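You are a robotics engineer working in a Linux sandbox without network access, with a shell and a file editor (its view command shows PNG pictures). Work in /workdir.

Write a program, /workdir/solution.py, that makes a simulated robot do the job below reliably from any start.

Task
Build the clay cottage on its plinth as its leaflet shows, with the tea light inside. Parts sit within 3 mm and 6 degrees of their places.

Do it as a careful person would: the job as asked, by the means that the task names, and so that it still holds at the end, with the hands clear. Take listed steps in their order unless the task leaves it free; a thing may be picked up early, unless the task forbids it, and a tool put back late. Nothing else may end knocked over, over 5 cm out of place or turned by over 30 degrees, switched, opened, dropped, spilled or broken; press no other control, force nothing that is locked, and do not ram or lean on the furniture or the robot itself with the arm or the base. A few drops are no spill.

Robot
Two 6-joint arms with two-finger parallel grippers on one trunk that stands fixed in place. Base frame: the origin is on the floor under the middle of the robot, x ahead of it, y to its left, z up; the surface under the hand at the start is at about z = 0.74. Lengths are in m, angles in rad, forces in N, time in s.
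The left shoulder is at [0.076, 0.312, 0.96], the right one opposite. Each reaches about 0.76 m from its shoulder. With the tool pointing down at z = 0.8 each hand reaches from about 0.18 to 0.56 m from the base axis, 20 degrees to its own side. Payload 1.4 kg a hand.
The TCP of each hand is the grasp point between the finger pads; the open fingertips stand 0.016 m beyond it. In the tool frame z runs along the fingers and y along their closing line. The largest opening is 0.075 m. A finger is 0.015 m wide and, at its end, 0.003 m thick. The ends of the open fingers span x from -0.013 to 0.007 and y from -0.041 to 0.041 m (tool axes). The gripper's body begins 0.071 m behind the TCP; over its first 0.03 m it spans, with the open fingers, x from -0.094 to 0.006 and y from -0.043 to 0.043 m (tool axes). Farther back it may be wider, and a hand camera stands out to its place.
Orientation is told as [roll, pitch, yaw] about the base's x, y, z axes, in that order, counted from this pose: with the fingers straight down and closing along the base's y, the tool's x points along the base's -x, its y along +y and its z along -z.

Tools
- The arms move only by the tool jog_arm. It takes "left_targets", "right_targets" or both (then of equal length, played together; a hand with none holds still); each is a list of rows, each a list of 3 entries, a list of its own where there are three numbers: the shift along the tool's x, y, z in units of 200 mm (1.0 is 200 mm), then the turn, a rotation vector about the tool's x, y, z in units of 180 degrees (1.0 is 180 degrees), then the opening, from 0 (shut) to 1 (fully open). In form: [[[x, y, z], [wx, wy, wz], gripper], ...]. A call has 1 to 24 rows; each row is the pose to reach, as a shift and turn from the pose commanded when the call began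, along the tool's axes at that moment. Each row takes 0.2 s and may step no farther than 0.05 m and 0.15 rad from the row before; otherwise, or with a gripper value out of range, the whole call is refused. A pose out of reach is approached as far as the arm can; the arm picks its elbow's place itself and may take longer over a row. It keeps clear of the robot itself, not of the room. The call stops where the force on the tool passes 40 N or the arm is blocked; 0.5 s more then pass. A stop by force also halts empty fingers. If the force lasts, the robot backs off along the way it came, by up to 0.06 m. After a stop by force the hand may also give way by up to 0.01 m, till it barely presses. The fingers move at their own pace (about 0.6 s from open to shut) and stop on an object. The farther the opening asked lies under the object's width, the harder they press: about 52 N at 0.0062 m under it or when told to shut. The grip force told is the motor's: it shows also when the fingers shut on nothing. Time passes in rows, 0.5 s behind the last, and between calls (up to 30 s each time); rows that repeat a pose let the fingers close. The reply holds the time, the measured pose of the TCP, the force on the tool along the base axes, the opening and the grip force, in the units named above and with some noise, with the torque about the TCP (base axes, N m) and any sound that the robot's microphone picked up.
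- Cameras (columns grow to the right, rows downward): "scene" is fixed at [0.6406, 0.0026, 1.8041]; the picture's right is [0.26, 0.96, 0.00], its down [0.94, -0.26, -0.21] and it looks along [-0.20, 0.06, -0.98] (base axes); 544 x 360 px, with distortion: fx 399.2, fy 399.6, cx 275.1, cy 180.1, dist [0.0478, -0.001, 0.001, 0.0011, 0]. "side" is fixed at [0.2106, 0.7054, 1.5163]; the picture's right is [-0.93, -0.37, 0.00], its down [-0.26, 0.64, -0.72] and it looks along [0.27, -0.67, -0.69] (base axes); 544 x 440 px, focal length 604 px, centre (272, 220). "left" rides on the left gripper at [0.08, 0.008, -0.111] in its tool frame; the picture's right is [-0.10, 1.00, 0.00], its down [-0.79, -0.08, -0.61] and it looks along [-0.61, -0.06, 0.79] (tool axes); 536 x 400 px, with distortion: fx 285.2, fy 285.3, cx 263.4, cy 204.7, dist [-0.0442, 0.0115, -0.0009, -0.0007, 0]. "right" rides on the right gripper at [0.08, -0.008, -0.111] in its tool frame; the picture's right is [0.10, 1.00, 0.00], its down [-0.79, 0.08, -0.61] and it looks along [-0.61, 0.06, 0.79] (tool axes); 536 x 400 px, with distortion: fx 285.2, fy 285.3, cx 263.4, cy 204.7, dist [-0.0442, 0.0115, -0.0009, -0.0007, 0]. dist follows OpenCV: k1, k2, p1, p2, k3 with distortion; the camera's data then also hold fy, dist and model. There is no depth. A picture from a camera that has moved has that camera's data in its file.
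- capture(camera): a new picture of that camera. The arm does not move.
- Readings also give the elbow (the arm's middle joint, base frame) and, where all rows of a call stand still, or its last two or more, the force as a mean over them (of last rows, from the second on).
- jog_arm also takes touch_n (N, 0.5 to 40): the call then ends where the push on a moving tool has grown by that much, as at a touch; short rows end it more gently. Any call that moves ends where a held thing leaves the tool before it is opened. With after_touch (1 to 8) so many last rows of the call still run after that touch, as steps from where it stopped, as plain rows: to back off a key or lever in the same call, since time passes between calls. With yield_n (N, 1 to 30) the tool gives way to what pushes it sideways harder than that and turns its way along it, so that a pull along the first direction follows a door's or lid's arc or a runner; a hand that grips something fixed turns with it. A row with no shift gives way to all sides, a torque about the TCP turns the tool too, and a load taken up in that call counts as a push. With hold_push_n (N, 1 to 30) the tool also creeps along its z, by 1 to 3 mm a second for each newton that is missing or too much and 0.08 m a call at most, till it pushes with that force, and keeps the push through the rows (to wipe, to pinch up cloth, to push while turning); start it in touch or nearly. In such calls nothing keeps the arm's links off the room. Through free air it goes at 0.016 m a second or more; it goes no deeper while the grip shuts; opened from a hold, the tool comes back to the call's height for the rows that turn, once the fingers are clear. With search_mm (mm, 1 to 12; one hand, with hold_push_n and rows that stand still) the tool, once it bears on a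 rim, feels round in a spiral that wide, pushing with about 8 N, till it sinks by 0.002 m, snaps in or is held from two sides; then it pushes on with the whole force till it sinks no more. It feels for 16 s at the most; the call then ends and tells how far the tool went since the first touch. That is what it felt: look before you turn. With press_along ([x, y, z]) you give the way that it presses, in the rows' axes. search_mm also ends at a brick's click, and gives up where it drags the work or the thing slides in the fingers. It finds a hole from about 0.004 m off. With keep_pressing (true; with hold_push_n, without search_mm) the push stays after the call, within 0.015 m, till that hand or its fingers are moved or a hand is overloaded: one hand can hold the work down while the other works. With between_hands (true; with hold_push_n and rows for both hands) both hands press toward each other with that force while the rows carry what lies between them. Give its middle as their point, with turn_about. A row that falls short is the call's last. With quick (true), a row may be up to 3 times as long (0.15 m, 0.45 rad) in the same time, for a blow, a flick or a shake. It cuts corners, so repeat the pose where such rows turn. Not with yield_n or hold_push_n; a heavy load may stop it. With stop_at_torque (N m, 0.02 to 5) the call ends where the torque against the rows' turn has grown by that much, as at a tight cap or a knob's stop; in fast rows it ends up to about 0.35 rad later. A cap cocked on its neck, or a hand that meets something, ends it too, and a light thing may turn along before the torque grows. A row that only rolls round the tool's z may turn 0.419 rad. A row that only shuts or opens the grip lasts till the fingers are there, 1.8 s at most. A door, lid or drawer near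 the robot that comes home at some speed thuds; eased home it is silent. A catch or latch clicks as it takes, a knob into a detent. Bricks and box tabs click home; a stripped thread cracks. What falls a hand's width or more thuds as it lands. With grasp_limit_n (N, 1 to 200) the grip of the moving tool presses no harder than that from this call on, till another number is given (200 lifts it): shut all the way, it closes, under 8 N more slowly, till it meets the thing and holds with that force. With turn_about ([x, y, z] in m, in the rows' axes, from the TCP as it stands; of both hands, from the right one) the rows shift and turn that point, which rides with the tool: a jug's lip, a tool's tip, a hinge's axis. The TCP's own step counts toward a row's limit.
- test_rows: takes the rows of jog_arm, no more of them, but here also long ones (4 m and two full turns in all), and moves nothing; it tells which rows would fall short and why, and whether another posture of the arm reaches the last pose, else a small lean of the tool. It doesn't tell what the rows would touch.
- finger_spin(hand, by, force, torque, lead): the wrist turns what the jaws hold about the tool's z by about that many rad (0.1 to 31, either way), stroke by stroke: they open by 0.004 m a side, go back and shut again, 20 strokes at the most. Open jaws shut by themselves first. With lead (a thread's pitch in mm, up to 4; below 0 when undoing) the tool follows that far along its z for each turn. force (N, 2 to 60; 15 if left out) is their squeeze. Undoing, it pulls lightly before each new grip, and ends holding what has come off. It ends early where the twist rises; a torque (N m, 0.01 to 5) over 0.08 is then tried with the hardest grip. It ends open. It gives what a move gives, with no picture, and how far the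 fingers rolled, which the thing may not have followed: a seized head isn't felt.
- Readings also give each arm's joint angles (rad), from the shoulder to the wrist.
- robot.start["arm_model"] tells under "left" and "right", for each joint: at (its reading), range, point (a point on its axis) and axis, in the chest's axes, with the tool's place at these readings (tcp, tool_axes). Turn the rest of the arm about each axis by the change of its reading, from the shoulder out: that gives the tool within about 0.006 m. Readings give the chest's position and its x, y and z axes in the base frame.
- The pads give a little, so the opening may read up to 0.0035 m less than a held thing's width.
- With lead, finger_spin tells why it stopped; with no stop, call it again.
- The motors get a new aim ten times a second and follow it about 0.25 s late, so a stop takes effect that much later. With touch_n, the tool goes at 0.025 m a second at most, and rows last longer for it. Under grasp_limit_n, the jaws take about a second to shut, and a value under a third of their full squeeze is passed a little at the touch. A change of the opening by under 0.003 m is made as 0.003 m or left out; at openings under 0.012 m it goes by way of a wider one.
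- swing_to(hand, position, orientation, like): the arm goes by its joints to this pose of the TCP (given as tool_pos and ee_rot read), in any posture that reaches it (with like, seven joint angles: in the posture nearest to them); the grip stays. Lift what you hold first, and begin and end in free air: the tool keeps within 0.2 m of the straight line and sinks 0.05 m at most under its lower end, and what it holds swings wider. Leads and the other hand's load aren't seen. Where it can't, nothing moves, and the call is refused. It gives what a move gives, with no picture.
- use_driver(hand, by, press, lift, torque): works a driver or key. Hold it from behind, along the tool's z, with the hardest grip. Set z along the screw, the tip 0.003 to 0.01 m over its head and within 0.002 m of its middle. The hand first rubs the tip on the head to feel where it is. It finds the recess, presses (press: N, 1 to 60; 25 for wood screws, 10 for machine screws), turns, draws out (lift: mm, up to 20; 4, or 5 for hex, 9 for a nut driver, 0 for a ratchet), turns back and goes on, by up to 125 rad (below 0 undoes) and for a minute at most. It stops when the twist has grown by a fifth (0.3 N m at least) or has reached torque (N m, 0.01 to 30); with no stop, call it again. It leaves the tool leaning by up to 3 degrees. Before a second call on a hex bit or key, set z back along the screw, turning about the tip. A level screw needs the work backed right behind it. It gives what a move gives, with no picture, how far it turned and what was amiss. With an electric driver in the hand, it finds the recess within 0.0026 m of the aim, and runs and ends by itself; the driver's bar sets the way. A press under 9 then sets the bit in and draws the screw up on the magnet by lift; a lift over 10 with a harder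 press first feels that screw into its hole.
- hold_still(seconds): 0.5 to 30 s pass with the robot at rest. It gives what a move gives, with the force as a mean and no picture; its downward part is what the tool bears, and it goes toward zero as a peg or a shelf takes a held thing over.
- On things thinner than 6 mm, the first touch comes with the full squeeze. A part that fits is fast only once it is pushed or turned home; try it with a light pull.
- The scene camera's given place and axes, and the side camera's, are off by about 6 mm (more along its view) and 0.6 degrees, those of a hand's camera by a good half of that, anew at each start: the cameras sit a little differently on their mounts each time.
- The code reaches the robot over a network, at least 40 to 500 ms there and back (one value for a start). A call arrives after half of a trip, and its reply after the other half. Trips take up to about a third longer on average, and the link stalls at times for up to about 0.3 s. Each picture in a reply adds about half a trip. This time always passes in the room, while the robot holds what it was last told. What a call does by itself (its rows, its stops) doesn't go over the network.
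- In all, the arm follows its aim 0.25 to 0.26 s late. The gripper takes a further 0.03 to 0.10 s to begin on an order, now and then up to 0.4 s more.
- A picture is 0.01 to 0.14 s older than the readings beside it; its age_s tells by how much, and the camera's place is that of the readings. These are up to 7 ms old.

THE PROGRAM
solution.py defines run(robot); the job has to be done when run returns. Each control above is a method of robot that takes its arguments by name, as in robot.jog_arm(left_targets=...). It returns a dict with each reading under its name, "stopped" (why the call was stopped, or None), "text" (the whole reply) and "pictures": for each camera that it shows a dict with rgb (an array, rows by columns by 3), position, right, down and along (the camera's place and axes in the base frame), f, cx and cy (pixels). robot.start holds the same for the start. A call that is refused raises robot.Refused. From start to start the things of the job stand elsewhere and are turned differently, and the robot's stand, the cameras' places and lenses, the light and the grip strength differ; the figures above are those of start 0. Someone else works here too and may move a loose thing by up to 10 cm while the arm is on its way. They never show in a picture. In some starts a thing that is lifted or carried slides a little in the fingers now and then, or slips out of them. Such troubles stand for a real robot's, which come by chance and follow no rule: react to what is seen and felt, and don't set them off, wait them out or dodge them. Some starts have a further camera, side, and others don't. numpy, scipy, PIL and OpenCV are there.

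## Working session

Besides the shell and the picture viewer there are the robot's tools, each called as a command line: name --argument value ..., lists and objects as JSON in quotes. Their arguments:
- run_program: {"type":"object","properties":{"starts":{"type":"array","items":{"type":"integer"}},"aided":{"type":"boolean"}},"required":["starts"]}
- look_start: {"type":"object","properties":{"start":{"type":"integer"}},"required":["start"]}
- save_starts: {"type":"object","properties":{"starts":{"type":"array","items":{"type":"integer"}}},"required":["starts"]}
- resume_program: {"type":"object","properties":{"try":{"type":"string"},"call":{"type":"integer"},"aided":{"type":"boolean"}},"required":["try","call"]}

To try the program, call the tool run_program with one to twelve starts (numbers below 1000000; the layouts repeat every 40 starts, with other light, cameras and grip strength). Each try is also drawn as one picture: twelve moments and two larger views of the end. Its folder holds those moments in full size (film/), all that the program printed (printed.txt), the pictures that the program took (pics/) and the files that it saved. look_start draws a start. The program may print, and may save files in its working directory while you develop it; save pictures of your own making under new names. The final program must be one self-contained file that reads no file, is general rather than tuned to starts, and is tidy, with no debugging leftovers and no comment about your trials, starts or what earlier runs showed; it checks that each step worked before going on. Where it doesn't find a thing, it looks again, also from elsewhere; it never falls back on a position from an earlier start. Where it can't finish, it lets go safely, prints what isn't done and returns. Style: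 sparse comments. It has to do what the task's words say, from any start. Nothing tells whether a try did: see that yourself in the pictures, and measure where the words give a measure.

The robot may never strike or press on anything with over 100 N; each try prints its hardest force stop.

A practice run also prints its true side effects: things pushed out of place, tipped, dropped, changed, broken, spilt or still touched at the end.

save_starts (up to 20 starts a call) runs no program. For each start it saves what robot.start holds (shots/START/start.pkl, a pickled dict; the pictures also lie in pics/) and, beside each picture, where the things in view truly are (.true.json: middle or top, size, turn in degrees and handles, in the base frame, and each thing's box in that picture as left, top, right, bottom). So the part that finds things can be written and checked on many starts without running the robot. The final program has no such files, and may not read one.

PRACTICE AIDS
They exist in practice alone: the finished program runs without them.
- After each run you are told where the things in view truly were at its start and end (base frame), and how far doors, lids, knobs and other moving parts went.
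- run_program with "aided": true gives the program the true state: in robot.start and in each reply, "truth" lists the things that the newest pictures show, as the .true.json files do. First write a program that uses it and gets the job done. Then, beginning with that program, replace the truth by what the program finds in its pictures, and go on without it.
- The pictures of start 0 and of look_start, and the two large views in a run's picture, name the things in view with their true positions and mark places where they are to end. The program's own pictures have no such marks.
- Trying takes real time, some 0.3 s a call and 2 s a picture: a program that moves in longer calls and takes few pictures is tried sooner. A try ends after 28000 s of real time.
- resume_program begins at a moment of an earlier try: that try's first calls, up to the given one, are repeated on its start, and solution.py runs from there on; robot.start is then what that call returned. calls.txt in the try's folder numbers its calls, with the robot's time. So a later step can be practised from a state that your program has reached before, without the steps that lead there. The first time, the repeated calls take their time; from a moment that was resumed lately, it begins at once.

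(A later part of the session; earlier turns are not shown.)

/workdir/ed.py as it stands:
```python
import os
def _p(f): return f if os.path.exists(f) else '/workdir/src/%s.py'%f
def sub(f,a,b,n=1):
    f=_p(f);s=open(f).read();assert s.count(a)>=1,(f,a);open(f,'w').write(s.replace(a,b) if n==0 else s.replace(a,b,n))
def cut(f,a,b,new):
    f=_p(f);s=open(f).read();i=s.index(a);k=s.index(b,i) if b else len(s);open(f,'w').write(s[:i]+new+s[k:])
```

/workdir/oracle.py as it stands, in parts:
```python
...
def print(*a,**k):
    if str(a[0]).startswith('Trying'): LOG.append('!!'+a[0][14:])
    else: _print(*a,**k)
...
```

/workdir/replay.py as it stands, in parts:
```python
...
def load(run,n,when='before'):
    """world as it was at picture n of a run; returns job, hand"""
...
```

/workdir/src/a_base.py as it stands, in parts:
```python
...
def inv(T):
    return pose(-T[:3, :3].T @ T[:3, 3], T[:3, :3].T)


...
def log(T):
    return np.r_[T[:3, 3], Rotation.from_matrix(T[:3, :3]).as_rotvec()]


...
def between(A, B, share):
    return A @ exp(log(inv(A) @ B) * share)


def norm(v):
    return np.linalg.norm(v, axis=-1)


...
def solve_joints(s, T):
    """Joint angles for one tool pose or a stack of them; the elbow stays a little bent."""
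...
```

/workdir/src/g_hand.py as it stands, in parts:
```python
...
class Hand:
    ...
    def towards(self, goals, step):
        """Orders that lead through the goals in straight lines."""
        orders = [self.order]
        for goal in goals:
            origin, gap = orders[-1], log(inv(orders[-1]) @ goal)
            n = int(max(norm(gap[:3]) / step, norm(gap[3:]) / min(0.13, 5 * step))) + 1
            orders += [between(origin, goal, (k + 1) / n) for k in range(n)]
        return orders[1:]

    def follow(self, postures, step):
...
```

```bash
cd /workdir && sed -n 420,700p src/i_job.py
```

```text
            if spare > 0.02:
                room = crowd.room([block for T in poses @ take for block in hand_shape(T, plan.width)])
                beside = crowd.room([Block(part.model, T) for T in poses])
                inward = 'gable' in part.kind and b * (inv(plan.leave) @ PLACES['tea light'][0])[1, 3] > 0
                cramped = np.exp(-room / 0.002) + 2 * np.exp(-spare / 0.06)
                options.append((cramped - 100 * min(beside, 0.003) + 0.5 * inward + 3 * (1 - share), way))
        options.sort(key=cheapness)
        return [way for cost, way in options[:2] if cost < options[0][0] + 0.3]

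    def watch(self, plan, *focus):
        views = [self.world.look(hand, [*self.supports(plan), *focus]) for hand in (self.world.other(plan.hand), plan.hand)]
        if all(view.found[plan.base].absent for view in views):
            raise Trouble(f'the {plan.base.kind} is not where it was')
        return views

    def watch_push(self, part, plan):
        """Looks after a push, under which the part and the arm may have given way, and the ridge have slid."""
        part.loosen(PUSHED / 2)
        plan.hand.tool.loosen(0.7)
        if plan.base in self.parts:
            plan.base.loosen(ALONG_RIDGE)
        self.watch(plan)

    def feel_in(self, part, plan, gate, place):
        """One go at a gate, which is given up as soon as the part's leading corner is held up or strays."""
        hand = plan.hand

        def posture(move):
            offset, corner, force = lead(part.kind, move, gate.side)
            goal = plan.base.T @ place
            return hand.pressing(goal @ offset @ inv(part.local), app(goal @ offset, corner), goal[:3, :3] @ force)

        def miss(move):
            offset, corner, _ = lead(part.kind, move, gate.side)
            return app(inv(plan.base.T @ place) @ part.T, corner) - app(offset, corner)

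        hand.lower(plan.base.T @ place @ lead(part.kind, gate.hover, gate.side)[0] @ inv(part.local), 0.008)
        self.watch(plan)
        if norm(miss(gate.hover)[:2]) > 0.007:
            return
        for stage in [[gate.hover] + gate.stages[0]] + gate.stages[1:]:
            whole = hand.follow([posture(move) for move in stage], 0.004)
            gap = miss(stage[-1])
            if not whole or gap[2] > 0.003 or norm(gap[:2]) > 0.006 and gap[2] > (gate.through + 1 - stage[-1].z) * MM:
                break
        hand.go(hand.T, step=0.008)
        self.watch_push(part, plan)

    def insert(self, part, plan, gate):
        """Leads the held part through a gate, trying anew wherever it catches."""
        hand, aside = plan.hand, np.eye(4)
        for peck in range(PECKS):
            if not (ways := self.ways(part, plan, gate)):
                break
            self.feel_in(part, plan, ways[peck % len(ways)], plan.leave @ aside)
            offset = inv(plan.base.T @ plan.leave) @ part.T
            heights = app(offset, sole(part.kind))[:, 2]
            if norm(offset[:2, 3]) > 0.013:
                raise Trouble(f'the {part.kind} has missed its place')
            if heights.max() > gate.through * MM:
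                aside = exp(self.world.rng.normal(0, spread(0.6, 0.4) * LEVEL) * (peck > 0))
            elif abs(offset[1, 3]) > (gate.play + 0.25 * peck) * MM:
                aside = aside @ pose((0, -0.7 * offset[1, 3], 0))
            else:
                return
            hand.go(raised(hand.T, max((gate.hover.z + 2) * MM - heights.min(), 0)), step=0.008)
        if ways:
            hand.go(plan.base.T @ plan.leave @ pose((0, 0, stroke_of(part.kind))) @ inv(part.local), step=0.008)
        raise Trouble(f'the {part.kind} does not go into its place')

    def centre(self, chimney, plan):
        """Slides the ridge along by the chimney, which is still held in it, till that stands over the cottage's middle."""
        for _ in range(4):
            along = self.plinth.T[:3, 1]
            off = (chimney.T - self.plinth.T @ PLACES['chimney'][0])[:3, 3] @ along
            if abs(off) < 0.0007:
                return
            plan.hand.go(pose(-0.85 * off * along) @ plan.hand.T, step=0.004)
            self.watch_push(chimney, plan)

    def place(self, part, plan):
        """Brings the held part to a pose on a base, lets go, and sees that it stays there."""
        hand, base, gates = plan.hand, plan.base, self.gates(part, plan)
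        entry = plan.leave @ spot(0, 0, gates[0].hover.z + 11)
        expected = base.T @ entry
        hand.reach(hand.over(expected @ inv(part.local), 0.006))
        watched, own = (view.found for view in self.watch(plan))
        if not (watched[part].good or watched[base].good and own[base].good):
            self.station(part, plan)
        if norm((base.T @ entry - expected)[:2, 3]) > 0.01:
            hand.reach(hand.over(base.T @ entry @ inv(part.local), 0.006))
        hand.lower(base.T @ entry @ inv(part.local))
        self.watch(plan)
        if Crowd(self.around(part)).room(hand_shape(base.T @ plan.leave @ inv(part.local), hand.opening)) < -0.001:
            raise Trouble(f'the {part.kind} sits badly in the fingers')
        if base in self.parts and not self.seated(base):
            raise Trouble(f'the {base.kind} has shifted')
        for gate in gates:
            self.insert(part, plan, gate)
        if base in self.parts:
            self.centre(part, plan)
        part.hand_to(None if base is GROUND else base.root, spread(0.7, 1))
        self.attempts[part] += part.parent is self.plinth
        if part.parent and part.kind not in ('roof', 'ridge'):
            self.world.seat(part)
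        hand.held = None
        self.release(hand, hand.width, part)
        if not any(view.found[part].good for view in self.watch(plan, part, *self.gables())):
            self.locate(part)

    def straighten(self, part, noise):
        """Pinches a part that leans or has slid in its place and sets it right. Returns whether it was such a part, and in reach."""
        socket = self.world.socket(part)
        off = (inv(socket) @ part.local)[:3, 3]
        pinned = part.kind in ('roof', 'ridge') and self.covers(part)
        if not (pinned or part.kind in PLATES + TREES) or abs(off[2]) > 0.002 or norm(off) > (0.003 if part.kind in PLATES else 0.005):
            return False
        target = self.stand(part, self.plinth.T @ socket, LEAVE_GAP)
        total = self.takes(part) + target.costs() + target.base_costs[:, None] + self.world.rng.uniform(0, noise, target.closeness.shape)
        h, g, k = np.unravel_index(total.argmin(), total.shape)
        if np.isinf(total[h, g, k]):
            return False
        hand, plan = self.hands[h], Plan(total[h, g, k], self.hands[h], target.widths[g], target.turns[k] @ target.G[g], None, None)
        self.grasp(part, plan)
        right, in_hand = self.plinth.T @ socket, inv(hand.T) @ part.T
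        force = np.array([0, 0, -1.5])
        for _ in range(4):
            hand.follow([hand.pressing(right @ inv(in_hand), right[:3, 3], force)], 0.004)
            short = (right - hand.T @ in_hand)[:3, 3] * (1, 1, 0)
            if not pinned or norm(short) < 0.0008:
                break
            force += 250 * short
        self.world.seat(part)
        part.loosen(spread(1, 0.5) * bool(pinned))
        self.attempts[part] += 1
        self.release(hand, plan.width, part)
        self.locate(part)
        return True

    def carry(self, part, plan):
        self.station(part, plan)
        if not self.holder(part):
            self.pick(part, plan)
        self.place(part, plan)

    # ------------------------------------------------------------ the whole

    def advance(self, part, noise):
        """Takes the next step that brings a part to its place."""
        if part.parent is self.plinth:
            self.locate(part)
            if self.seated(part) or part.parent is self.plinth and self.straighten(part, noise):
                return
            if self.covers(part):
                while self.covers(part):
                    part = self.covers(part)[0]
                return self.carry(part, self.rest_plan(part))
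        if len(self.riders(self.plinth)) < 2 and not self.holder(part) and self.slides < 3 and self.bring_near(self.plinth):
            self.slides += 1
            return
        plan = self.direct_plan(part, noise)
        if part.parent in self.boards and plan.cost > AWKWARD + noise and self.bring_near(part.parent):
            return
        if plan.cost > HOPELESS + noise:
            stuck = np.isinf(self.takes(part).min())
            if stuck and not part.parent and (self.make_room(part) or self.fetch(part) or self.nudge(part)):
                return
            hemmed_in = noise > 1 and (not stuck or norm(part.T[:2, 3] - self.plinth.T[:2, 3]) < 0.25)
            if not self.holder(part) and (part.parent or hemmed_in) and self.bring_near(self.plinth, hemmed_in):
                return
            plan = self.relay_plan(part)
        self.carry(part, plan)

    def next_part(self):
        """Of the first step that isn't finished, the part in the hand, or else the nearest that gives no trouble."""
        for step in STEPS:
            if parts := [self.world[name] for name in step if not self.seated(self.world[name])]:
                return min(parts, key=lambda part: (not self.holder(part), self.troubles[part] // 3, part.T[0, 3] if part.known else 0))

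    def recover(self, part):
        for hand in self.hands:
            if self.world.crowd([hand.held]).room(hand_shape(hand.T, hand.opening)) < 0.02:
                hand.withdraw()
        for hand in self.free_hands():
            hand.park()
        for thing in dict.fromkeys([self.plinth, *self.world.missing(), *(gable for gable in self.gables() if not self.covers(gable)), part]):
            if not self.holder(thing):
                self.locate(thing)

    def review(self):
        """Looks at the cottage from all round, and searches for any part that doesn't show where it should."""
        riders, views = self.riders(self.plinth), []
        outside = [part for part in riders if part.kind not in ('tea light', 'wall') or not self.covers(part)]
        for part in outside:
            part.loosen(spread((0.3, 1, 0.3), 0.3) if part.kind in ('roof', 'ridge') else spread(0.3, 0.7))
        for angle in 45, 135, 225, 315:
            points = app(self.plinth.T, np.array([[0, 12, 40], [60, 0, 20], [-60, 0, 20]]) * MM)
            views.append(self.look_at(points, [self.plinth, *outside], 0.27, 40 * DEG, ignore=riders, towards=self.plinth.T[:3, :3] @ rz(angle * DEG)[0]))
        for part in outside:
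            if any(view.found[part].absent for view in views) and not any(view.found[part].good for view in views):
                self.locate(part)

    def build(self):
        tries, troubles = collections.Counter(), self.troubles
        troubled, reviewed = False, set()
        while (part := self.next_part()) or None not in reviewed:
            tries[part] += not troubled
            if tries[part] + troubles[part] > TRIES:
                return
            stage, held = part and part.kind, next((hand.held for hand in self.hands if hand.held), None)
            try:
                if troubled or self.world.missing():
                    self.recover(part or self.plinth)
                    troubled = False
                elif held and (held is not part or troubles[part] % 2 == 0):
                    self.carry(held, self.rest_plan(held))
                elif stage in {None, *COVERS.values()} - reviewed and not held:
                    if troubles[part] > 3 or not any(map(self.put_back, self.boards)):
                        self.review()
                        reviewed.add(stage)
                else:
                    reviewed.discard(None)
                    self.advance(part, 0.4 * troubles[part])
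            except Trouble as trouble:
                print(f'Trying again: {trouble}.')
                troubles[part] += 1
                troubled = True

    def finish(self):
        """Sets down whatever is still held, takes the hands away and reports."""
        for planner, hand in itertools.product((self.rest_plan, self.relay_plan, self.relay_plan), self.hands):
            with contextlib.suppress(Trouble):
                if hand.held:
                    self.carry(hand.held, planner(hand.held))
                hand.park()
        missing = [part.name for part in self.parts if not self.seated(part)]
        print('Not in place: ' + ', '.join(missing) + '.' if missing else 'The cottage is built.')


def run(robot):
    job = Job(robot)
    for attempt in range(5):
        try:
            job.get_bearings(strict=attempt < 2)
        except Trouble as trouble:
            print(f'Looking again: {trouble}.')
        else:
            job.build()
            break
    job.finish()
```

```bash
cd /workdir && cat src/f_scene.py; cat src/d_world.py
```

```text
# ---------------------------------------------------------------- the table

STILL, NUDGED, SHOVED = spread(0.03, 0.03), spread(2, 2.5), spread(7, 9)
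ON_BOARD, ON_PLINTH = spread((0.8, 0.5, 0.3), (1, 0.4, 0.7)), spread((0.35, 0.35, 0.2), (0.6, 0.3, 0.5))
PLANTED, IN_FINGERS = spread(0.25, 3), spread((0.12, 0.05, 0.12), (0.08, 0.15, 0.08))
ALONG_RIDGE = spread((0.3, 1, 0.1), 0.3)
PUSHED, SLIPPED = spread((0.8, 0.2, 0.8), (0.5, 3, 0.5)), spread((4, 0.5, 5), (1, 12, 1))


def camera_pose(picture):
    u, _, v = np.linalg.svd(np.c_[picture['right'], picture['down'], picture['along']])
    return pose(picture['position'], u @ v)


class World:
    """The things on the table, the hands and the cameras."""

    def __init__(self, robot):
        self.robot, self.filter = robot, Filter()
        self.rng = np.random.default_rng(0)
        self.things = {name: Frame(self.filter, name, MODELS[name.rstrip(' 12')]) for name in ['plinth', *STORE, *PARTS]}
        self.plinth = self.things['plinth']
        for board, slots in STORE.items():
            for name, local in slots.items():
                self[name].put(self[board], local, ON_BOARD)
        self.hands = [Hand(self, side) for side in SIGN]
        self.overhead = Frame(self.filter, 'scene')
        self.top, self.leaflets, self.clutter, self.doubted = None, [], [], set()

    def __getitem__(self, name):
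        return self.things[name]

    def other(self, hand):
        return self.hands[hand is self.hands[0]]

    def bodies(self):
        return [body for body in (*self.things.values(), *self.leaflets, *self.clutter, Block(TRUNK, np.eye(4))) if body.known]

    def crowd(self, ignore=(), extra=()):
        return Crowd([body for body in (*self.bodies(), *extra) if body not in ignore])

    def view(self, hand=None):
        camera = hand.camera if hand else self.overhead
        picture = self.robot.capture(camera=camera.name)['pictures'][camera.name]
        screens = [Block(STAND, np.eye(4))]
        for h in self.hands:
            if h is hand:
                h.tool.read(solve_joints(h.s, camera_pose(picture) @ inv(camera_mount(h.s))))
            screens += [h.body] if h is hand else h.shape()
        return View(camera, picture, [*self.things.values(), *self.leaflets], screens)

    def socket(self, part):
        """The pose that the nearest place on its board or on the plinth gives a part."""
        places = PLACES[part.kind] if part.parent is self.plinth else [STORE[part.parent.name][part.name]]
        if part.kind == 'chimney' and part.parent is self['ridge'].parent is self.plinth:
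            places = [self['ridge'].local @ ON_RIDGE]
        gaps = [inv(part.local) @ place @ S for place in places for S in symmetry(part.kind)]
        gap = min(gaps, key=lambda gap: norm(log(gap) * (1, 1, 1, 0.03, 0.03, 0.03)))
        return part.local @ gap @ pose(R=rz(-heading(gap) * (part.kind in ROUND)))

    def seat(self, part, tilt=np.eye(4)):
        """Takes a part to stand in its nearest place, within the play that it has there."""
        play = ON_BOARD if part.parent is not self.plinth else PLANTED if part.kind in TREES else ON_PLINTH
        part.put(part.parent, self.socket(part) @ tilt, play)

    def strays(self, thing):
        """The ways in which a thing may have moved, from the likeliest on, each with the proof that it needs."""
        def loosen(sd):
            return functools.partial(thing.loosen, sd)

        def lean(angle):
            return functools.partial(self.seat, thing, spot(0, 0, 4) @ pose(R=rx(angle * DEG)) @ spot(0, 0, -4))

        if isinstance(thing.parent, Tool):
            return [(0.9, loosen(PUSHED)), (1.3, thing.parent.loosen), (1.8, loosen(SLIPPED))]
        if thing.parent is None:
            upright = np.abs(thing.T[2, :3])
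            return [(proof, loosen(sd * np.r_[1.1 - upright, 0.05 + upright / 2])) for proof, sd in [(0.5, NUDGED), (1, SHOVED)]]
        angles = (-5.7, 5.7) if thing.parent is self.plinth else (-8.5, 8.5, -18, 18)
        leans = [(0.7 + 0.6 * (abs(angle) > 10), lean(angle)) for angle in angles if thing.kind in PLATES]
        return [(0.2, lean(0)), *leans, (1.2 if thing.parent is self.plinth else 2, loosen(NUDGED)), (2 if thing.parent is self.plinth else 3, loosen(SHOVED))]

    def look(self, hand=None, focus=()):
        """Takes a picture and fits all that should show in it. Only what is held or in focus may have moved."""
        view, things = self.view(hand), [thing for thing in self.things.values() if thing.known]
        held = [h.held for h in self.hands if h.held]
        for thing in things:
            thing.loosen(IN_FINGERS if thing in held else STILL)
        suspects = []
        if hand:
            far_off = [(1, functools.partial(self.regain, view))] if hand.tool.untried and self.plinth.known else []
            suspects.append(([thing for thing in things if thing not in held], far_off + [(1, hand.tool.loosen)]))
        for thing in filter({*focus, *held}.__contains__, things):
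            suspects.append(([thing] + [part for part in things if part.parent is thing], self.strays(thing)))
        view.explain(things, suspects)
        self.doubted |= {thing for thing, match in view.found.items() if match.edges >= 100 and match.fit < 0.15}
        self.doubted -= {thing for thing, match in view.found.items() if match.good}
        return view

    def missing(self):
        """The things that stand by themselves and aren't where they were."""
        return [thing for thing in self.things.values() if thing.parent is None and (thing in self.doubted or not thing.known)]

    def regain(self, view):
        """Finds the plinth by its colour, wherever it shows, which corrects an arm that is far from where it reads."""
        attitudes = [rz(angle * DEG) @ self.plinth.T[:3, :3] for angle in range(-15, 16, 5)]
        view.refresh()
        score, T = view.search([(self.plinth.model, np.eye(4))], attitudes, view.hidden, lambda point: TABLE)
        if score > 0.3:
            self.plinth.seen_at(T, view.camera, spread((4, 4, 30), (10, 10, 4)))

    def face(self, view, roof):
        """Tells a roof's eaves from its top by the dormer's blue window. Returns whether that showed."""
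        window = np.array([(7.8 - 0.56 * z, y, 15.3 + z) for y in (-3, 0, 3) for z in (-1.5, 0, 1)]) * MM
        for half_turns in 0, 1:
            T = roof.T @ spot(0, 0, 0, 180 * half_turns)
            if np.mean(view.likeness(view.lens.pick(view.flat, view.lens.pixel(app(inv(view.camera.T) @ T, window))), BLUE, 1.5) > 0.4) > 0.5:
                if half_turns:
                    roof.put(None, T, NUDGED * (1, 1, 0.2, 0.1, 0.1, 1))
                    view.match([roof])
                return True
        return False

    def floor(self, point):
        """The height of whatever a loose part would lie on there."""
        for thing in self.things.values():
            if thing.known and thing.name not in PARTS and np.all(np.abs(app(inv(thing.T), point)[:2]) < thing.model.verts.max(0)[:2]):
                return thing.T[2, 3]
        return TABLE

    def unseen(self, view, see_through=()):
        """The pixels that lie off the table, or are taken by what is known."""
        view.refresh()
        taken = np.isin(view.item, [k for k, body in enumerate(view.shown) if body not in see_through])
        return (cv2.dilate(np.uint8(taken), np.ones((5, 5))) > 0) | (cv2.dilate(np.uint8(view.over(self.top)), np.ones((7, 7))) == 0)

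    def survey(self):
        """Starts afresh, and learns from above where the table ends and what stands on it, the large things first."""
        self.leaflets = []
        self.overhead.put(None, camera_pose(self.robot.start['pictures']['scene']), spread((4, 4, 8), 0.45))
        for hand in self.hands:
            hand.tool.forget()
        for thing in self.things.values():
            if thing.parent is None:
                thing.local = None
        view = self.view()
        self.top = view.table_top()
        for name in 'plinth', *STORE:
            self.spot(view, self[name])
        self.leaflets = list(view.leaflets(self.unseen(view)))
        view.bodies += self.leaflets
        self.clutter = view.clutter(self.unseen(view), 0.075)
        view.bodies += self.clutter
        for name in 'tea light', 'roof 1', 'roof 2':
            self.spot(view, self[name])
        self.clutter += view.clutter(self.unseen(view), 0.03)
        return view

    def unclutter(self, thing):
        """Forgets the clutter that has turned out to be this thing."""
        self.clutter = [block for block in self.clutter if norm((app(block.T, block.model.middle) - thing.T[:3, 3])[:2]) > thing.model.radius]

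    def spot(self, view, thing):
        """Searches a picture for a thing that is missing and stands upright."""
        if thing.known:
            return True
        stored = {self[name]: local for name, local in STORE.get(thing.name, {}).items() if self[name].parent is thing}
        group = [(thing.model, np.eye(4))] + [(part.model, local) for part, local in stored.items()]
        attitudes = [rz(angle * DEG) for angle in np.arange(0, 360, 360 if thing.kind in ROUND else 7.5)]
        floors = [self[name] for name in ('plinth', *STORE) if thing.name in PARTS and thing.last_seen is not None]
        score, T = view.search(group, attitudes, self.unseen(view, floors), self.floor)
        if score < 0.42:
            return False
        thing.put(None, T, spread((60, 60, 0.7), (0.15, 0.15, 20)))
        thing.seen_at(T, view.camera, spread((4, 4, 30), (10, 10, 4)))
        view.match([thing, *stored])
        return True


# ---------------------------------------------------------------- what is known, and how well

def spread(shift, angle):
    """Six standard deviations from millimetres and degrees, each one number or three."""
    return np.r_[np.ones(3) * shift * MM, np.ones(3) * angle * DEG]


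class Filter:
    """The joint covariance of all errors. Each owner folds corrections into its own values."""

    def __init__(self):
        self.P = np.zeros((0, 0))
        self.owners = []

    def allot(self, owner, sd):
        first = len(self.P)
        self.P = np.pad(self.P, (0, len(sd)))
        self.P[first:, first:] = np.diag(np.square(sd))
        self.owners.append(owner)
        return slice(first, len(self.P))

    def fade(self, at, keep, sd):
        self.P[at] *= np.reshape(keep, (-1, 1))
        self.P[:, at] *= keep
        self.P[at, at] += np.diag(np.square(sd))

    def update(self, D, information, pull):
        PD = self.P @ D.T
        gain = PD @ np.linalg.inv(np.eye(len(D)) + information @ D @ PD)
        self.P -= gain @ information @ PD.T
        self.P = (self.P + self.P.T) / 2
        step = gain @ pull
        for owner in self.owners:
            owner.correct(step[owner.at])

    def state(self):
        return self.P.copy(), [dict(vars(owner)) for owner in self.owners]

    def restore(self, state):
        self.P = state[0].copy()
        for owner, values in zip(self.owners, state[1]):
            vars(owner).update(values)


class Frame:
    """A camera or a body, placed relative to what carries it."""

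    def __init__(self, filter, name, model=None):
        self.filter, self.name, self.model = filter, name, model
        self.kind = name.rstrip(' 12')
        self.parent = self.local = self.last_seen = None
        self.cloths = []
        self.at = filter.allot(self, np.zeros(6))

    @property
    def known(self):
        return self.local is not None and (self.parent is None or self.parent.known)

    @property
    def T(self):
        return self.local if self.parent is None else self.parent.T @ self.local

    @property
    def root(self):
        return self.parent.root if isinstance(self.parent, Frame) else self

    def jacobian(self):
        J = np.zeros((6, len(self.filter.P))) if self.parent is None else self.parent.jacobian()
        J[:, self.at] += adjoint(self.T)
        return J

    def correct(self, step):
        if self.local is not None:
            self.local = self.local @ exp(step)

    def put(self, parent, local, sd):
        self.parent, self.local = parent, local
        self.filter.fade(self.at, 0, np.zeros(6))
        self.loosen(sd)

    def lose(self):
        self.last_seen = self.T[:3, 3] if self.known else self.last_seen
        self.parent = self.local = None

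    def hand_to(self, parent, sd):
        self.put(parent, self.T if parent is None else inv(parent.T) @ self.T, sd)

    def loosen(self, sd):
        """Adds doubt along the frame's own axes, or along those of the tool that holds it.

        A held crown can roll any way, whereas a plate stays flat on the pads."""
        A = np.diag(sd)
        if self.model and isinstance(self.parent, Tool):
            flat = (1, 0.5, 1, 0.3, 1, 0.3) if self.kind in PLATES else 1
            A = adjoint(inv(self.local)) * (np.r_[sd[:3], [sd[3:].max()] * 3] if self.kind in TREES else sd * flat)
        if self.kind in ROUND:
            A[5] = 0
        self.filter.P[self.at, self.at] += A @ A.T

    def seen_at(self, T, camera, sd):
        D = adjoint(inv(self.T)) @ (self.jacobian() - camera.jacobian())
        self.filter.update(D, np.diag(sd ** -2), log(inv(self.T) @ T) / sd ** 2)


class Tool:
    """Where a hand truly is: each joint's reading plus a learnt error and a wandering slack."""

    # Per joint: offset, two terms of the angle, sag under load, play under load, play by direction, slack.
    PRIOR = np.array([[28, 16, 18, 45, 35, 45], [20, 25, 20, 20, 15, 10], [15, 15, 15, 10, 10, 5], [0, 2, 3, 10, 10, 5],
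                      [0, 0, 0, 5, 4, 5], [3, 1, 1, 2, 2, 2], [2, 2, 2.5, 3, 3, 3]]) * 1e-3
    USUAL = np.array([0.2, 0.6, 1.4, 1.1, 1.57, 0])
    USUAL_LOAD = np.array([0, 9.0, 6.0, 0, 0, 0])
    known = True

    def __init__(self, filter, s, reading):
        self.filter, self.s = filter, s
        self.at = filter.allot(self, self.PRIOR.ravel())
        self.reading, self.direction = reading, np.zeros(6)
        self.forget()

    def forget(self):
        self.errors, self.untried = np.zeros_like(self.PRIOR), True
        self.filter.fade(self.at, 0, self.PRIOR.ravel())
        self.read(self.reading)

    def terms(self, q, direction):
        load = gravity_torques(self.s, links(self.s, q))
        return np.array([np.ones(6), np.sin(q - self.USUAL), 1 - np.cos(q - self.USUAL), load - self.USUAL_LOAD,
                         np.tanh(load / 0.05), direction, np.ones(6)])

    def read(self, reading):
        travel = reading - self.reading
        keep = np.exp(-np.abs(travel) / 0.15 - norm(travel) / 0.6 - 0.02)
        self.errors = np.r_[self.errors[:-1], self.errors[-1:] * keep]
        self.filter.fade(slice(self.at.stop - 6, self.at.stop), keep, self.PRIOR[-1] * np.sqrt(1 - keep ** 2))
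        self.direction = np.clip(self.direction + travel / 0.005, -1, 1)
        self.reading, self.basis = reading, self.terms(reading, self.direction)
        self.correct(0 * self.PRIOR.ravel())

    def correct(self, step):
        self.errors = self.errors + step.reshape(-1, 6)
        self.q = self.reading + (self.errors * self.basis).sum(0)
        *self.joints, self.T = links(self.s, self.q)

    def jacobian(self):
        axes = np.array([F[:3, :3] @ axis for F, axis in zip(self.joints, joint_axes(self.s))])
        screws = np.c_[np.cross([F[:3, 3] for F in self.joints], axes), axes].T
        J = np.zeros((6, len(self.filter.P)))
        J[:, self.at] = (screws[:, None] * self.basis).reshape(6, -1)
        return J

    def loosen(self, times=3):
        self.filter.fade(slice(self.at.stop - 6, self.at.stop), 1, times * self.PRIOR[-1])

    def solve(self, T):
        """True joint angles for poses, and how far their readings would stay from any limit and from full stretch."""
        q = solve_joints(self.s, T)
        read = q - self.errors[0] - self.errors[1] * np.sin(q - self.USUAL) - self.errors[2] * (1 - np.cos(q - self.USUAL))
        bend = np.minimum(q, read)[..., 2] - CRANK
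        stretch = np.minimum(bend - 0.24, UPPER[3] - read[..., 3] + 0.5 * (bend - 0.6))
        return q, np.min([np.minimum(read - LOWER, UPPER - read).min(-1), stretch, np.sin(read[..., 4]) - 0.3], 0)

    def readings_for(self, postures):
        """What the joints will read as they truly pass through these postures."""
        errors, last, direction, readings = self.errors.copy(), self.q, self.direction, []
        for q in postures:
            errors[-1] *= np.exp(-np.abs(q - last) / 0.15 - norm(q - last) / 0.6)
            direction, last = np.clip(direction + (q - last) / 0.005, -1, 1), q
            readings.append(q - (errors * self.terms(q - self.q + self.reading, direction)).sum(0))
        return np.array(readings)
```

```bash
cd /workdir && cat dev_live.py; ls; ls -d */039_* 2>/dev/null | head -20; cat mk.sh
```

```text
import pickle,time,traceback
np.set_printoptions(precision=1,suppress=True,linewidth=250)
_F=[None];_S=[];_N=[3];_T=[0];_TR=[None];_J=[None]
def say(*a):
    if _F[0] is None: _F[0]=open('log.txt','w')
    print('%4.0f'%_T[0],*a,file=_F[0],flush=True)
def mmdeg(T): return '[%s]'%' '.join('%.1f'%v for v in log(T)*[1e3,1e3,1e3,57.3,57.3,57.3])
SHORT={'slotted board':'SB','peg board':'PB','plinth':'PL','tea light':'tea','doorway gable':'gD','window gable':'gW','wall 1':'w1','wall 2':'w2','roof 1':'r1','roof 2':'r2','round tree':'rnd','chimney':'chi','poplar':'pop','fence':'fen','ridge':'rid'}
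def sn(b): return SHORT.get(b.name,b.name)
def near_place(w,p):
    pl=[w.plinth.T@a@S for a in PLACES[p.kind] for S in symmetry(p.kind)]
    E=min((inv(T)@p.T for T in pl),key=lambda E:norm(log(E)*[30,30,10,1,1,1]))
    return E
class _R:
    def __init__(s,r): s.r=r;s.start=r.start;s.Refused=r.Refused
    def capture(s,**k):
        r=s.r.capture(**k);_N[0]+=1;_TR[0]=r.get('truth');return r
    def __getattr__(s,n):
        def f(**k):
            try: r=getattr(s.r,n)(**k)
            except s.Refused as e: say('REFUSED',str(e)[:200]);raise
            _T[0]=r.get('t',_T[0]);s.last=r
            if r.get('stopped') or any(x in r['text'] for x in('reach','left the','slip','sound','heard','thud','click','crack')): say('TEXT',r.get('stopped'),[l for l in r['text'].splitlines() if not l.startswith(('left_','right_','chest','t:'))])
            return r
        return f
def _state(w):
    nm=lambda o:None if o is None else o.name if isinstance(o,Frame) else 'tool%d'%o.s
    return dict(P=np.float32(w.filter.P),frames={o.name+str(k):(nm(o.parent),o.local) for k,o in enumerate(w.filter.owners) if isinstance(o,Frame)},
      tools=[{k:v for k,v in vars(h.tool).items() if k!='filter'} for h in w.hands],hands=[(h.opening,nm(h.held),np.median(h.camera.cloths,0) if h.camera.cloths else None) for h in w.hands],top=w.top)
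_look=World.look
def look(w,hand=None,focus=()):
    st=_state(w);t0=time.process_time();before={b:(b.parent,b.local) for b in w.things.values() if b.known};v=_look(w,hand,focus)
    _S.append(dict(n=_N[0],side=hand.side if hand else 'scene',before=st,after={k:x for k,x in _state(w).items() if k!='P'},truth=_TR[0],focus=[getattr(b,'name',None) for b in focus]))
    j=_J[0];focus=[b for b in v.found if b is j.focus or b is j.focus.parent or b is w.plinth or (not v.found[b].good and v.found[b].edges>=100)]
    out=['%s:%d/%.2f/%.2f'%(sn(b),v.found[b].edges,v.found[b].fit,v.found[b].fill) for b in focus]
    for b,(par,loc) in before.items():
        d=log(inv(loc)@b.local)
        if norm(d[:3])>0.0015 or norm(d[3:])>0.035: out.append('MOVED %s%s'%(sn(b),mmdeg(inv(loc)@b.local)))
    p=j.focus;e=''
    if p.known and p.name in PARTS and w.plinth.known and norm(near_place(w,p)[:3,3])<0.1: e='at'+mmdeg(near_place(w,p))
    elif p.known and j.plan and not j.plan.hand.held and hand is j.plan.hand: e='to'+mmdeg(inv(p.T@j.plan.take)@hand.T)
    f='lag%s'%(difference(hand.read_pose(),hand.order)[:3]*1e3) if j.plan and hand is j.plan.hand else ''
    say('  #%d'%_N[0],hand.side[0].upper() if hand else 'S',e,f,*out)
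    return v
World.look=look
def _wrap(name,before=None,after=None):
    g=getattr(Job,name)
    def h(j,*a,**k):
        if before: before(j,*a)
        try: r=g(j,*a,**k)
        except Trouble as t:
            if not hasattr(t,'said'): t.said=1;say('TROUBLE in',name,t)
            raise
        if after: after(j,r,*a)
        return r
    setattr(Job,name,h)
def _pit(T): return round(np.arcsin(-T[2,0])*57.3)
def _grasp(j,p,plan,*a):
    j.focus,j.plan=p,plan;say('GRASP',p.name,plan.hand.side,'cost %.1f pitch %d'%(plan.cost,_pit(p.T@plan.take)),(p.T[:3,3]*1e3).round(),'take',(plan.take[:3,3]*1e3).round())
def _loc(j,t): j.focus,j.plan=t,None;say('LOCATE',t.name,t.known)
_wrap('grasp',_grasp,lambda j,r,p,plan,*a:say('  gripped %.1f of %.1f'%(plan.hand.opening*1e3,plan.width*1e3)))
_wrap('locate',_loc,lambda j,r,t:say('  found',t.name,(t.T[:3,3]*1e3).round(),round(heading(t.T)*57.3)))
_wrap('place',lambda j,p,plan:(setattr(j,'focus',p),setattr(j,'plan',plan),say('PLACE',p.name,'in hand',mmdeg(plan.take@p.local),'pitch',_pit(plan.base.T@plan.leave@plan.take))),lambda j,r,p,plan:say('DONE',p.name,mmdeg(near_place(j.world,p)),j.seated(p)))
_wrap('slide',lambda j,t,by:say('SLIDE',t.name,(t.T[:2,3]*1e3).round(),round(heading(t.T)*57.3),'by',(by[:2]*1e3).round(),round(by[5]*57.3)))
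_wrap('fetch',lambda j,p:(setattr(j,'focus',p),say('FETCH',p.name,(p.T[:3,3]*1e3).round())))
_wrap('nudge',lambda j,p:(setattr(j,'focus',p),say('NUDGE',p.name,(p.T[:3,3]*1e3).round(),round(heading(p.T)*57.3))))
_wrap('station',lambda j,p,plan:(setattr(j,'focus',p),setattr(j,'plan',None)))
_wrap('rest_plan',lambda j,p,*a:say('REST',p.name))
_wrap('relay_plan',lambda j,p,*a:say('RELAY',p.name))
_sg=Hand.set_grip;_go=Hand.go
def set_grip(h,o):
    j=_J[0];p=j.focus;T0=h.T;R=(p.T[:3,:3] if p.known else np.eye(3)).T;mid=[]
    def go(h,*a,**k): r=_go(h,*a,**k);mid.append(h.T);return r
    Hand.go=go
    try: _sg(h,o)
    finally: Hand.go=_go
    say('  SHUT' if o==0 else '  OPEN',sn(p),R@(mid[0]-T0)[:3,3]*1e3,R@(h.T-mid[0])[:3,3]*1e3)
Hand.set_grip=set_grip
_dr=Job.drag
def drag(j,h,t,by):
    _p=Hand.pressing;tr=[];T0=t.T
    def pr(h,T,p,f): tr.append('%.0f/%.1f/z%.1f'%(norm((t.T-T0)[:2,3])*1e3,norm(f[:2]),(h.T-T)[2,3]*1e3));return _p(h,T,p,f)
    Hand.pressing=pr
    try: _dr(j,h,t,by)
    finally: Hand.pressing=_p;say('  DRAG',*tr)
Job.drag=drag
_wrap('insert',lambda j,p,plan,g:(say('INSERT',p.name,g.hover.z),setattr(j,'n0',_N[0])),lambda j,r,p,plan,g:say('IN',sn(p),g.hover.z,(_N[0]-j.n0)//4))
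_wrap('straighten',lambda j,p,n:(setattr(j,'focus',p),setattr(j,'plan',None),say('STRAIGHTEN',p.name,mmdeg(near_place(j.world,p)))),lambda j,r,p,n:say('  straightened',r,mmdeg(near_place(j.world,p))))
_wrap('review',lambda j:(setattr(j,'plan',None),say('REVIEW')),lambda j,r:[say('  final',p.name,mmdeg(near_place(j.world,p))) for p in j.parts if p.known])
def _corner(j):
    p,plan,g,place,side=j.feel;E=inv(plan.base.T@plan.leave)@p.T;c=lead(p.kind,g.hover,side)[1];d=side.T@(app(E,c)-c)*1e3;r=side.T@log(E)[3:]*57.3*np.linalg.det(side)
    return '(%.1f %.1f %.1f t%.1f l%.1f)'%(*d,r[1],-r[0])
_fi=Job.feel_in
def feel_in(j,p,plan,g,place):
    sides=g.side;j.feel=(p,plan,g,place,sides);j.trail=[];P0=j.plinth.T
    try: _fi(j,p,plan,g,place)
    finally: say('  FEEL',sn(p),'%d/%d/%g'%(np.arctan2(sides[1,0],sides[0,0])*57.3,np.linalg.det(sides).round(),g.hover.tip+g.hover.lean),*j.trail,'seen',_corner(j) if p.known else '','pl %.1f'%(norm((j.plinth.T-P0)[:2,3])*1e3));j.feel=None
Job.feel_in=feel_in;Job.feel=None
_fo=Hand.follow
def follow(h,postures,step):
    j=_J[0];log_=j.feel and step==0.004
    if log_ and not j.trail: j.trail.append(_corner(j))
    r=_fo(h,postures,step)
    if log_: j.trail.append(_corner(j))
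    return r
Hand.follow=follow
_wrap('advance');_wrap('recover')
_init=Job.__init__
def init(j,robot): _init(j,robot);_J[0]=j;j.focus,j.plan=j.plinth,None
Job.__init__=init
_run=run
def run(robot):
    t0=time.time()
    try: _run(_R(robot))
    except Exception: say(traceback.format_exc());print(traceback.format_exc()[-300:])
    j=_J[0];say('END real %.0f cpu %.0f'%(time.time()-t0,time.process_time()),[p.name for p in j.parts if not j.seated(p)])
    pickle.dump(_S,open('log.pkl','wb'))
bundle.py
calib0.py
chain.py
chain2.py
chain3.py
chk.py
cmp.py
dev0.py
dev1.py
dev2.py
dev_live.py
ed.py
errs.py
exp
exp_arms.py
exp_body.py
exp_ctl.py
exp_fetch.py
exp_ins.py
exp_j4.py
exp_tree.py
faces.py
fit2.py
fitgrip.py
fitkin.py
fitpart.py
fitpl.py
fitsb.py
ins.py
kitpar.py
lay.py
lg.py
lock.py
mk.sh
mont.py
o1.txt
o2.txt
old
oracle.py
pics
plfit.pkl
pv.py
replay.py
runs
rv.py
sbfit.pkl
shots
solution.py
src
src_old1
src_old10
src_old11
src_old12
src_old2
src_old3
src_old4
src_old5
src_old6
src_old7
src_old8
src_old9
start0
step.py
summ.py
t.py
t2.py
tr.py
trees.py
v
yaws.py
runs/039_start173
runs/039_start321
runs/039_start323
runs/039_start327
runs/039_start330
runs/039_start337
runs/039_start342
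runs/039_start345
runs/039_start348
runs/039_start352
runs/039_start356
runs/039_start359
#!/bin/bash
cd /workdir; cat src/[a-z]_*.py "$@" > solution.py; python3 -c "exec(open('solution.py').read())"
```

```bash
cd /workdir && cat > creep.py <<'E'
import pickle,sys,glob,numpy as np
np.set_printoptions(precision=0,suppress=True,linewidth=200)
A=[]
for d in sorted(glob.glob('runs/%s*'%sys.argv[1])):
    S=pickle.load(open(d+'/log.pkl','rb'))
    for s in S:
        if s['side']=='scene': continue
        k=0 if s['side']=='left' else 1
        b,a=s['before']['tools'][k],s['after']['tools'][k]
        c=(a['reading']-b['reading'])*1e3;e=((a['q']-a['reading'])-(b['q']-b['reading']))*1e3
        A.append((np.abs(c).max(),np.abs(e).max()))
        if np.abs(c).max()>float(sys.argv[2]) or ('359' in d and s['n'] in(59,70,83)): print(d[-3:],s['n'],s['side'][0],c,'corr',e)
A=np.array(A);print(len(A),np.percentile(A[:,0],[50,90,99]))
E
python3 creep.py 039_ 25 | tail -50
```

```text
337 269 r [ -1.  18. -36.  16.  -1.  -1.] corr [ 1. -0.  2.  2.  4.  2.]
342 33 r [ -2.  19. -29.  10.   1.  -2.] corr [-1. -1.  2. -3.  0.  2.]
342 165 r [  1.  23. -36.  14.   1.  -1.] corr [ 1. -2. -2.  3. -2.  2.]
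342 166 r [  2.  19. -32.  12.   5.   0.] corr [-4. -3.  2.  5.  1.  1.]
342 167 r [  0.  17. -27.  10.   0.  -1.] corr [-2. -1.  2.  2.  0.  1.]
342 168 r [  2.  17. -27.  10.   0.  -1.] corr [-1. -1.  2.  4.  0.  0.]
342 169 r [  2.  17. -29.  10.   1.  -1.] corr [-0. -3.  2.  2. -0.  1.]
342 170 r [  1.  18. -28.  10.   1.   1.] corr [-0. -3.  1.  2. -0. -0.]
342 171 r [  1.  16. -26.   9.   2.  -0.] corr [-1. -3.  1. -0.  0. -0.]
359 59 l [-0.  1.  4.  0. -1. -1.] corr [-0.  0. -0. -2.  0. -0.]
359 70 l [ 1. -0. 10. -4. -2. -1.] corr [ 0.  1.  0. -2. -0. -0.]
359 83 l [ 0. -7.  9. -5. -1.  1.] corr [ -0. -12. -38. -11.   1.   1.]
3759 [ 4. 10. 18.]
```

```bash
cd /workdir && cp -r src src_old13 && python3 - <<'E'
from ed import *
sub('g_hand','''        """Orders that lead through the goals in straight lines."""
        orders = [self.order]
        for goal in goals:
            origin, gap = orders[-1], log(inv(orders[-1]) @ goal)
            n = int(max(norm(gap[:3]) / step, norm(gap[3:]) / min(0.13, 5 * step))) + 1
            orders += [between(origin, goal, (k + 1) / n) for k in range(n)]
        return orders[1:]
''','''        """Orders that lead through the goals in straight lines, and that let the arm come to rest after a brisk end."""
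        orders = [self.order]
        for goal in goals:
            origin, gap = orders[-1], log(inv(orders[-1]) @ goal)
            swing = np.abs(solve_joints(self.s, goal) - solve_joints(self.s, origin))[:4].max()
            n = int(max(norm(gap[:3]) / step, norm(gap[3:]) / min(0.13, 5 * step), swing / 0.13)) + 1
            orders += [between(origin, goal, (k + 1) / n) for k in range(n)]
        return orders[1:] + [goal] * 2 * bool(swing / n > 0.04)
''')
E
grep -n "def solve_joints" -A32 src/a_base.py; ./mk.sh dev_live.py; (time python3 oracle.py "[13]") 2>&1 | tail -12
```

```text
140:def solve_joints(s, T):
141-    """Joint angles for one tool pose or a stack of them; the elbow stays a little bent."""
142-    R = T[..., :3, :3]
143-    wrist = T[..., :3, 3] - R @ (0.044, 0, 0.1663) - shoulder(s)
144-    azimuth = np.arctan2(wrist[..., 1], wrist[..., 0])
145-    c, n = np.cos(azimuth)[..., None], np.sin(azimuth)[..., None]
146-    out, across, up = c * R[..., 0, :] + n * R[..., 1, :], c * R[..., 1, :] - n * R[..., 0, :], R[..., 2, :]
147-    q5 = np.arccos(np.clip(-s * across[..., 2], -1, 1))
148-    q6 = np.arctan2(-s * across[..., 0], across[..., 1])
149-    pitch = (np.arctan2(out[..., 2], up[..., 2]) + np.pi / 2) % (2 * np.pi) - np.pi / 2
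150-    x = np.hypot(wrist[..., 0], wrist[..., 1]) - 0.02 - 0.074 * np.sin(pitch)
151-    z = wrist[..., 2] - 0.074 * np.cos(pitch)
152-    bend = np.arccos(np.clip((x * x + z * z - UPPER_ARM ** 2 - FOREARM ** 2) / (2 * UPPER_ARM * FOREARM), -1, 0.995))
153-    q2 = np.arctan2(x, z) - np.arctan2(FOREARM * np.sin(bend), UPPER_ARM + FOREARM * np.cos(bend))
154-    return np.stack([-s * azimuth, q2, bend + CRANK, pitch - q2 - bend - CRANK, q5, q6], -1)
155-
156-
157-def gravity_torques(s, frames):
158-    masses = [(1, 1.3, (0, 0, 0.13)), (2, 1.0, (-0.05, 0, 0.12)), (3, 0.85, (0, 0, 0.06)), (6, 0.75, (-0.04, 0, -0.08))]
159-    torques = np.zeros(6)
160-    for j, axis in enumerate(joint_axes(s)):
161-        lever = sum(m * (app(frames[k], c) - frames[j][:3, 3]) for k, m, c in masses if k >= j)
162-        torques[j] = 9.81 * (frames[j][:3, :3] @ axis) @ (-lever[1], lever[0], 0)
163-    return torques
164-
165-
166-def camera_mount(s):
167-    return pose((0.0804, 0.008 * s, -0.1108), turn((-0.4965, -0.5474, 1.6018) if s > 0 else (-0.5335, -0.4837, 1.4156)))
168-
169-
170-def tool_pose(p, yaw=0, pitch=0, roll=0):
171-    """Fingers down, then leaning forward by pitch and sideways by roll."""
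172-    return pose(p, rz(yaw) @ ry(-pitch) @ rx(roll) @ DOWN)
13 OK [([0.0, 0.0], 0), ([0.0, 0.0], 0)] cpu 97 sim 1013 looks 263 calls 398 RELAY (NOWATCH) (NOWATCH) (NOWATCH) roo1:L0.1/8 SLIDE plin [-141, 20] -29 plih:R0.2/23 teat:L0.1/8 wine:L0.1/7>8 dooe:L0.1/7>8 wal2:L2.2/30 wal1:L2.1/30 (w42,32) door:L0.4/0 fene:L1.8/45 roo1:L0.5/-8>28 roo2:R0.8/38>3 ride:R1.1/8 chiy:R0.4/7>8 (NOWATCH) (w42,28) roue:R0.5/0 (w47,25) popr:R0.3/0

real	1m36.972s
user	1m36.826s
sys	0m0.124s
```

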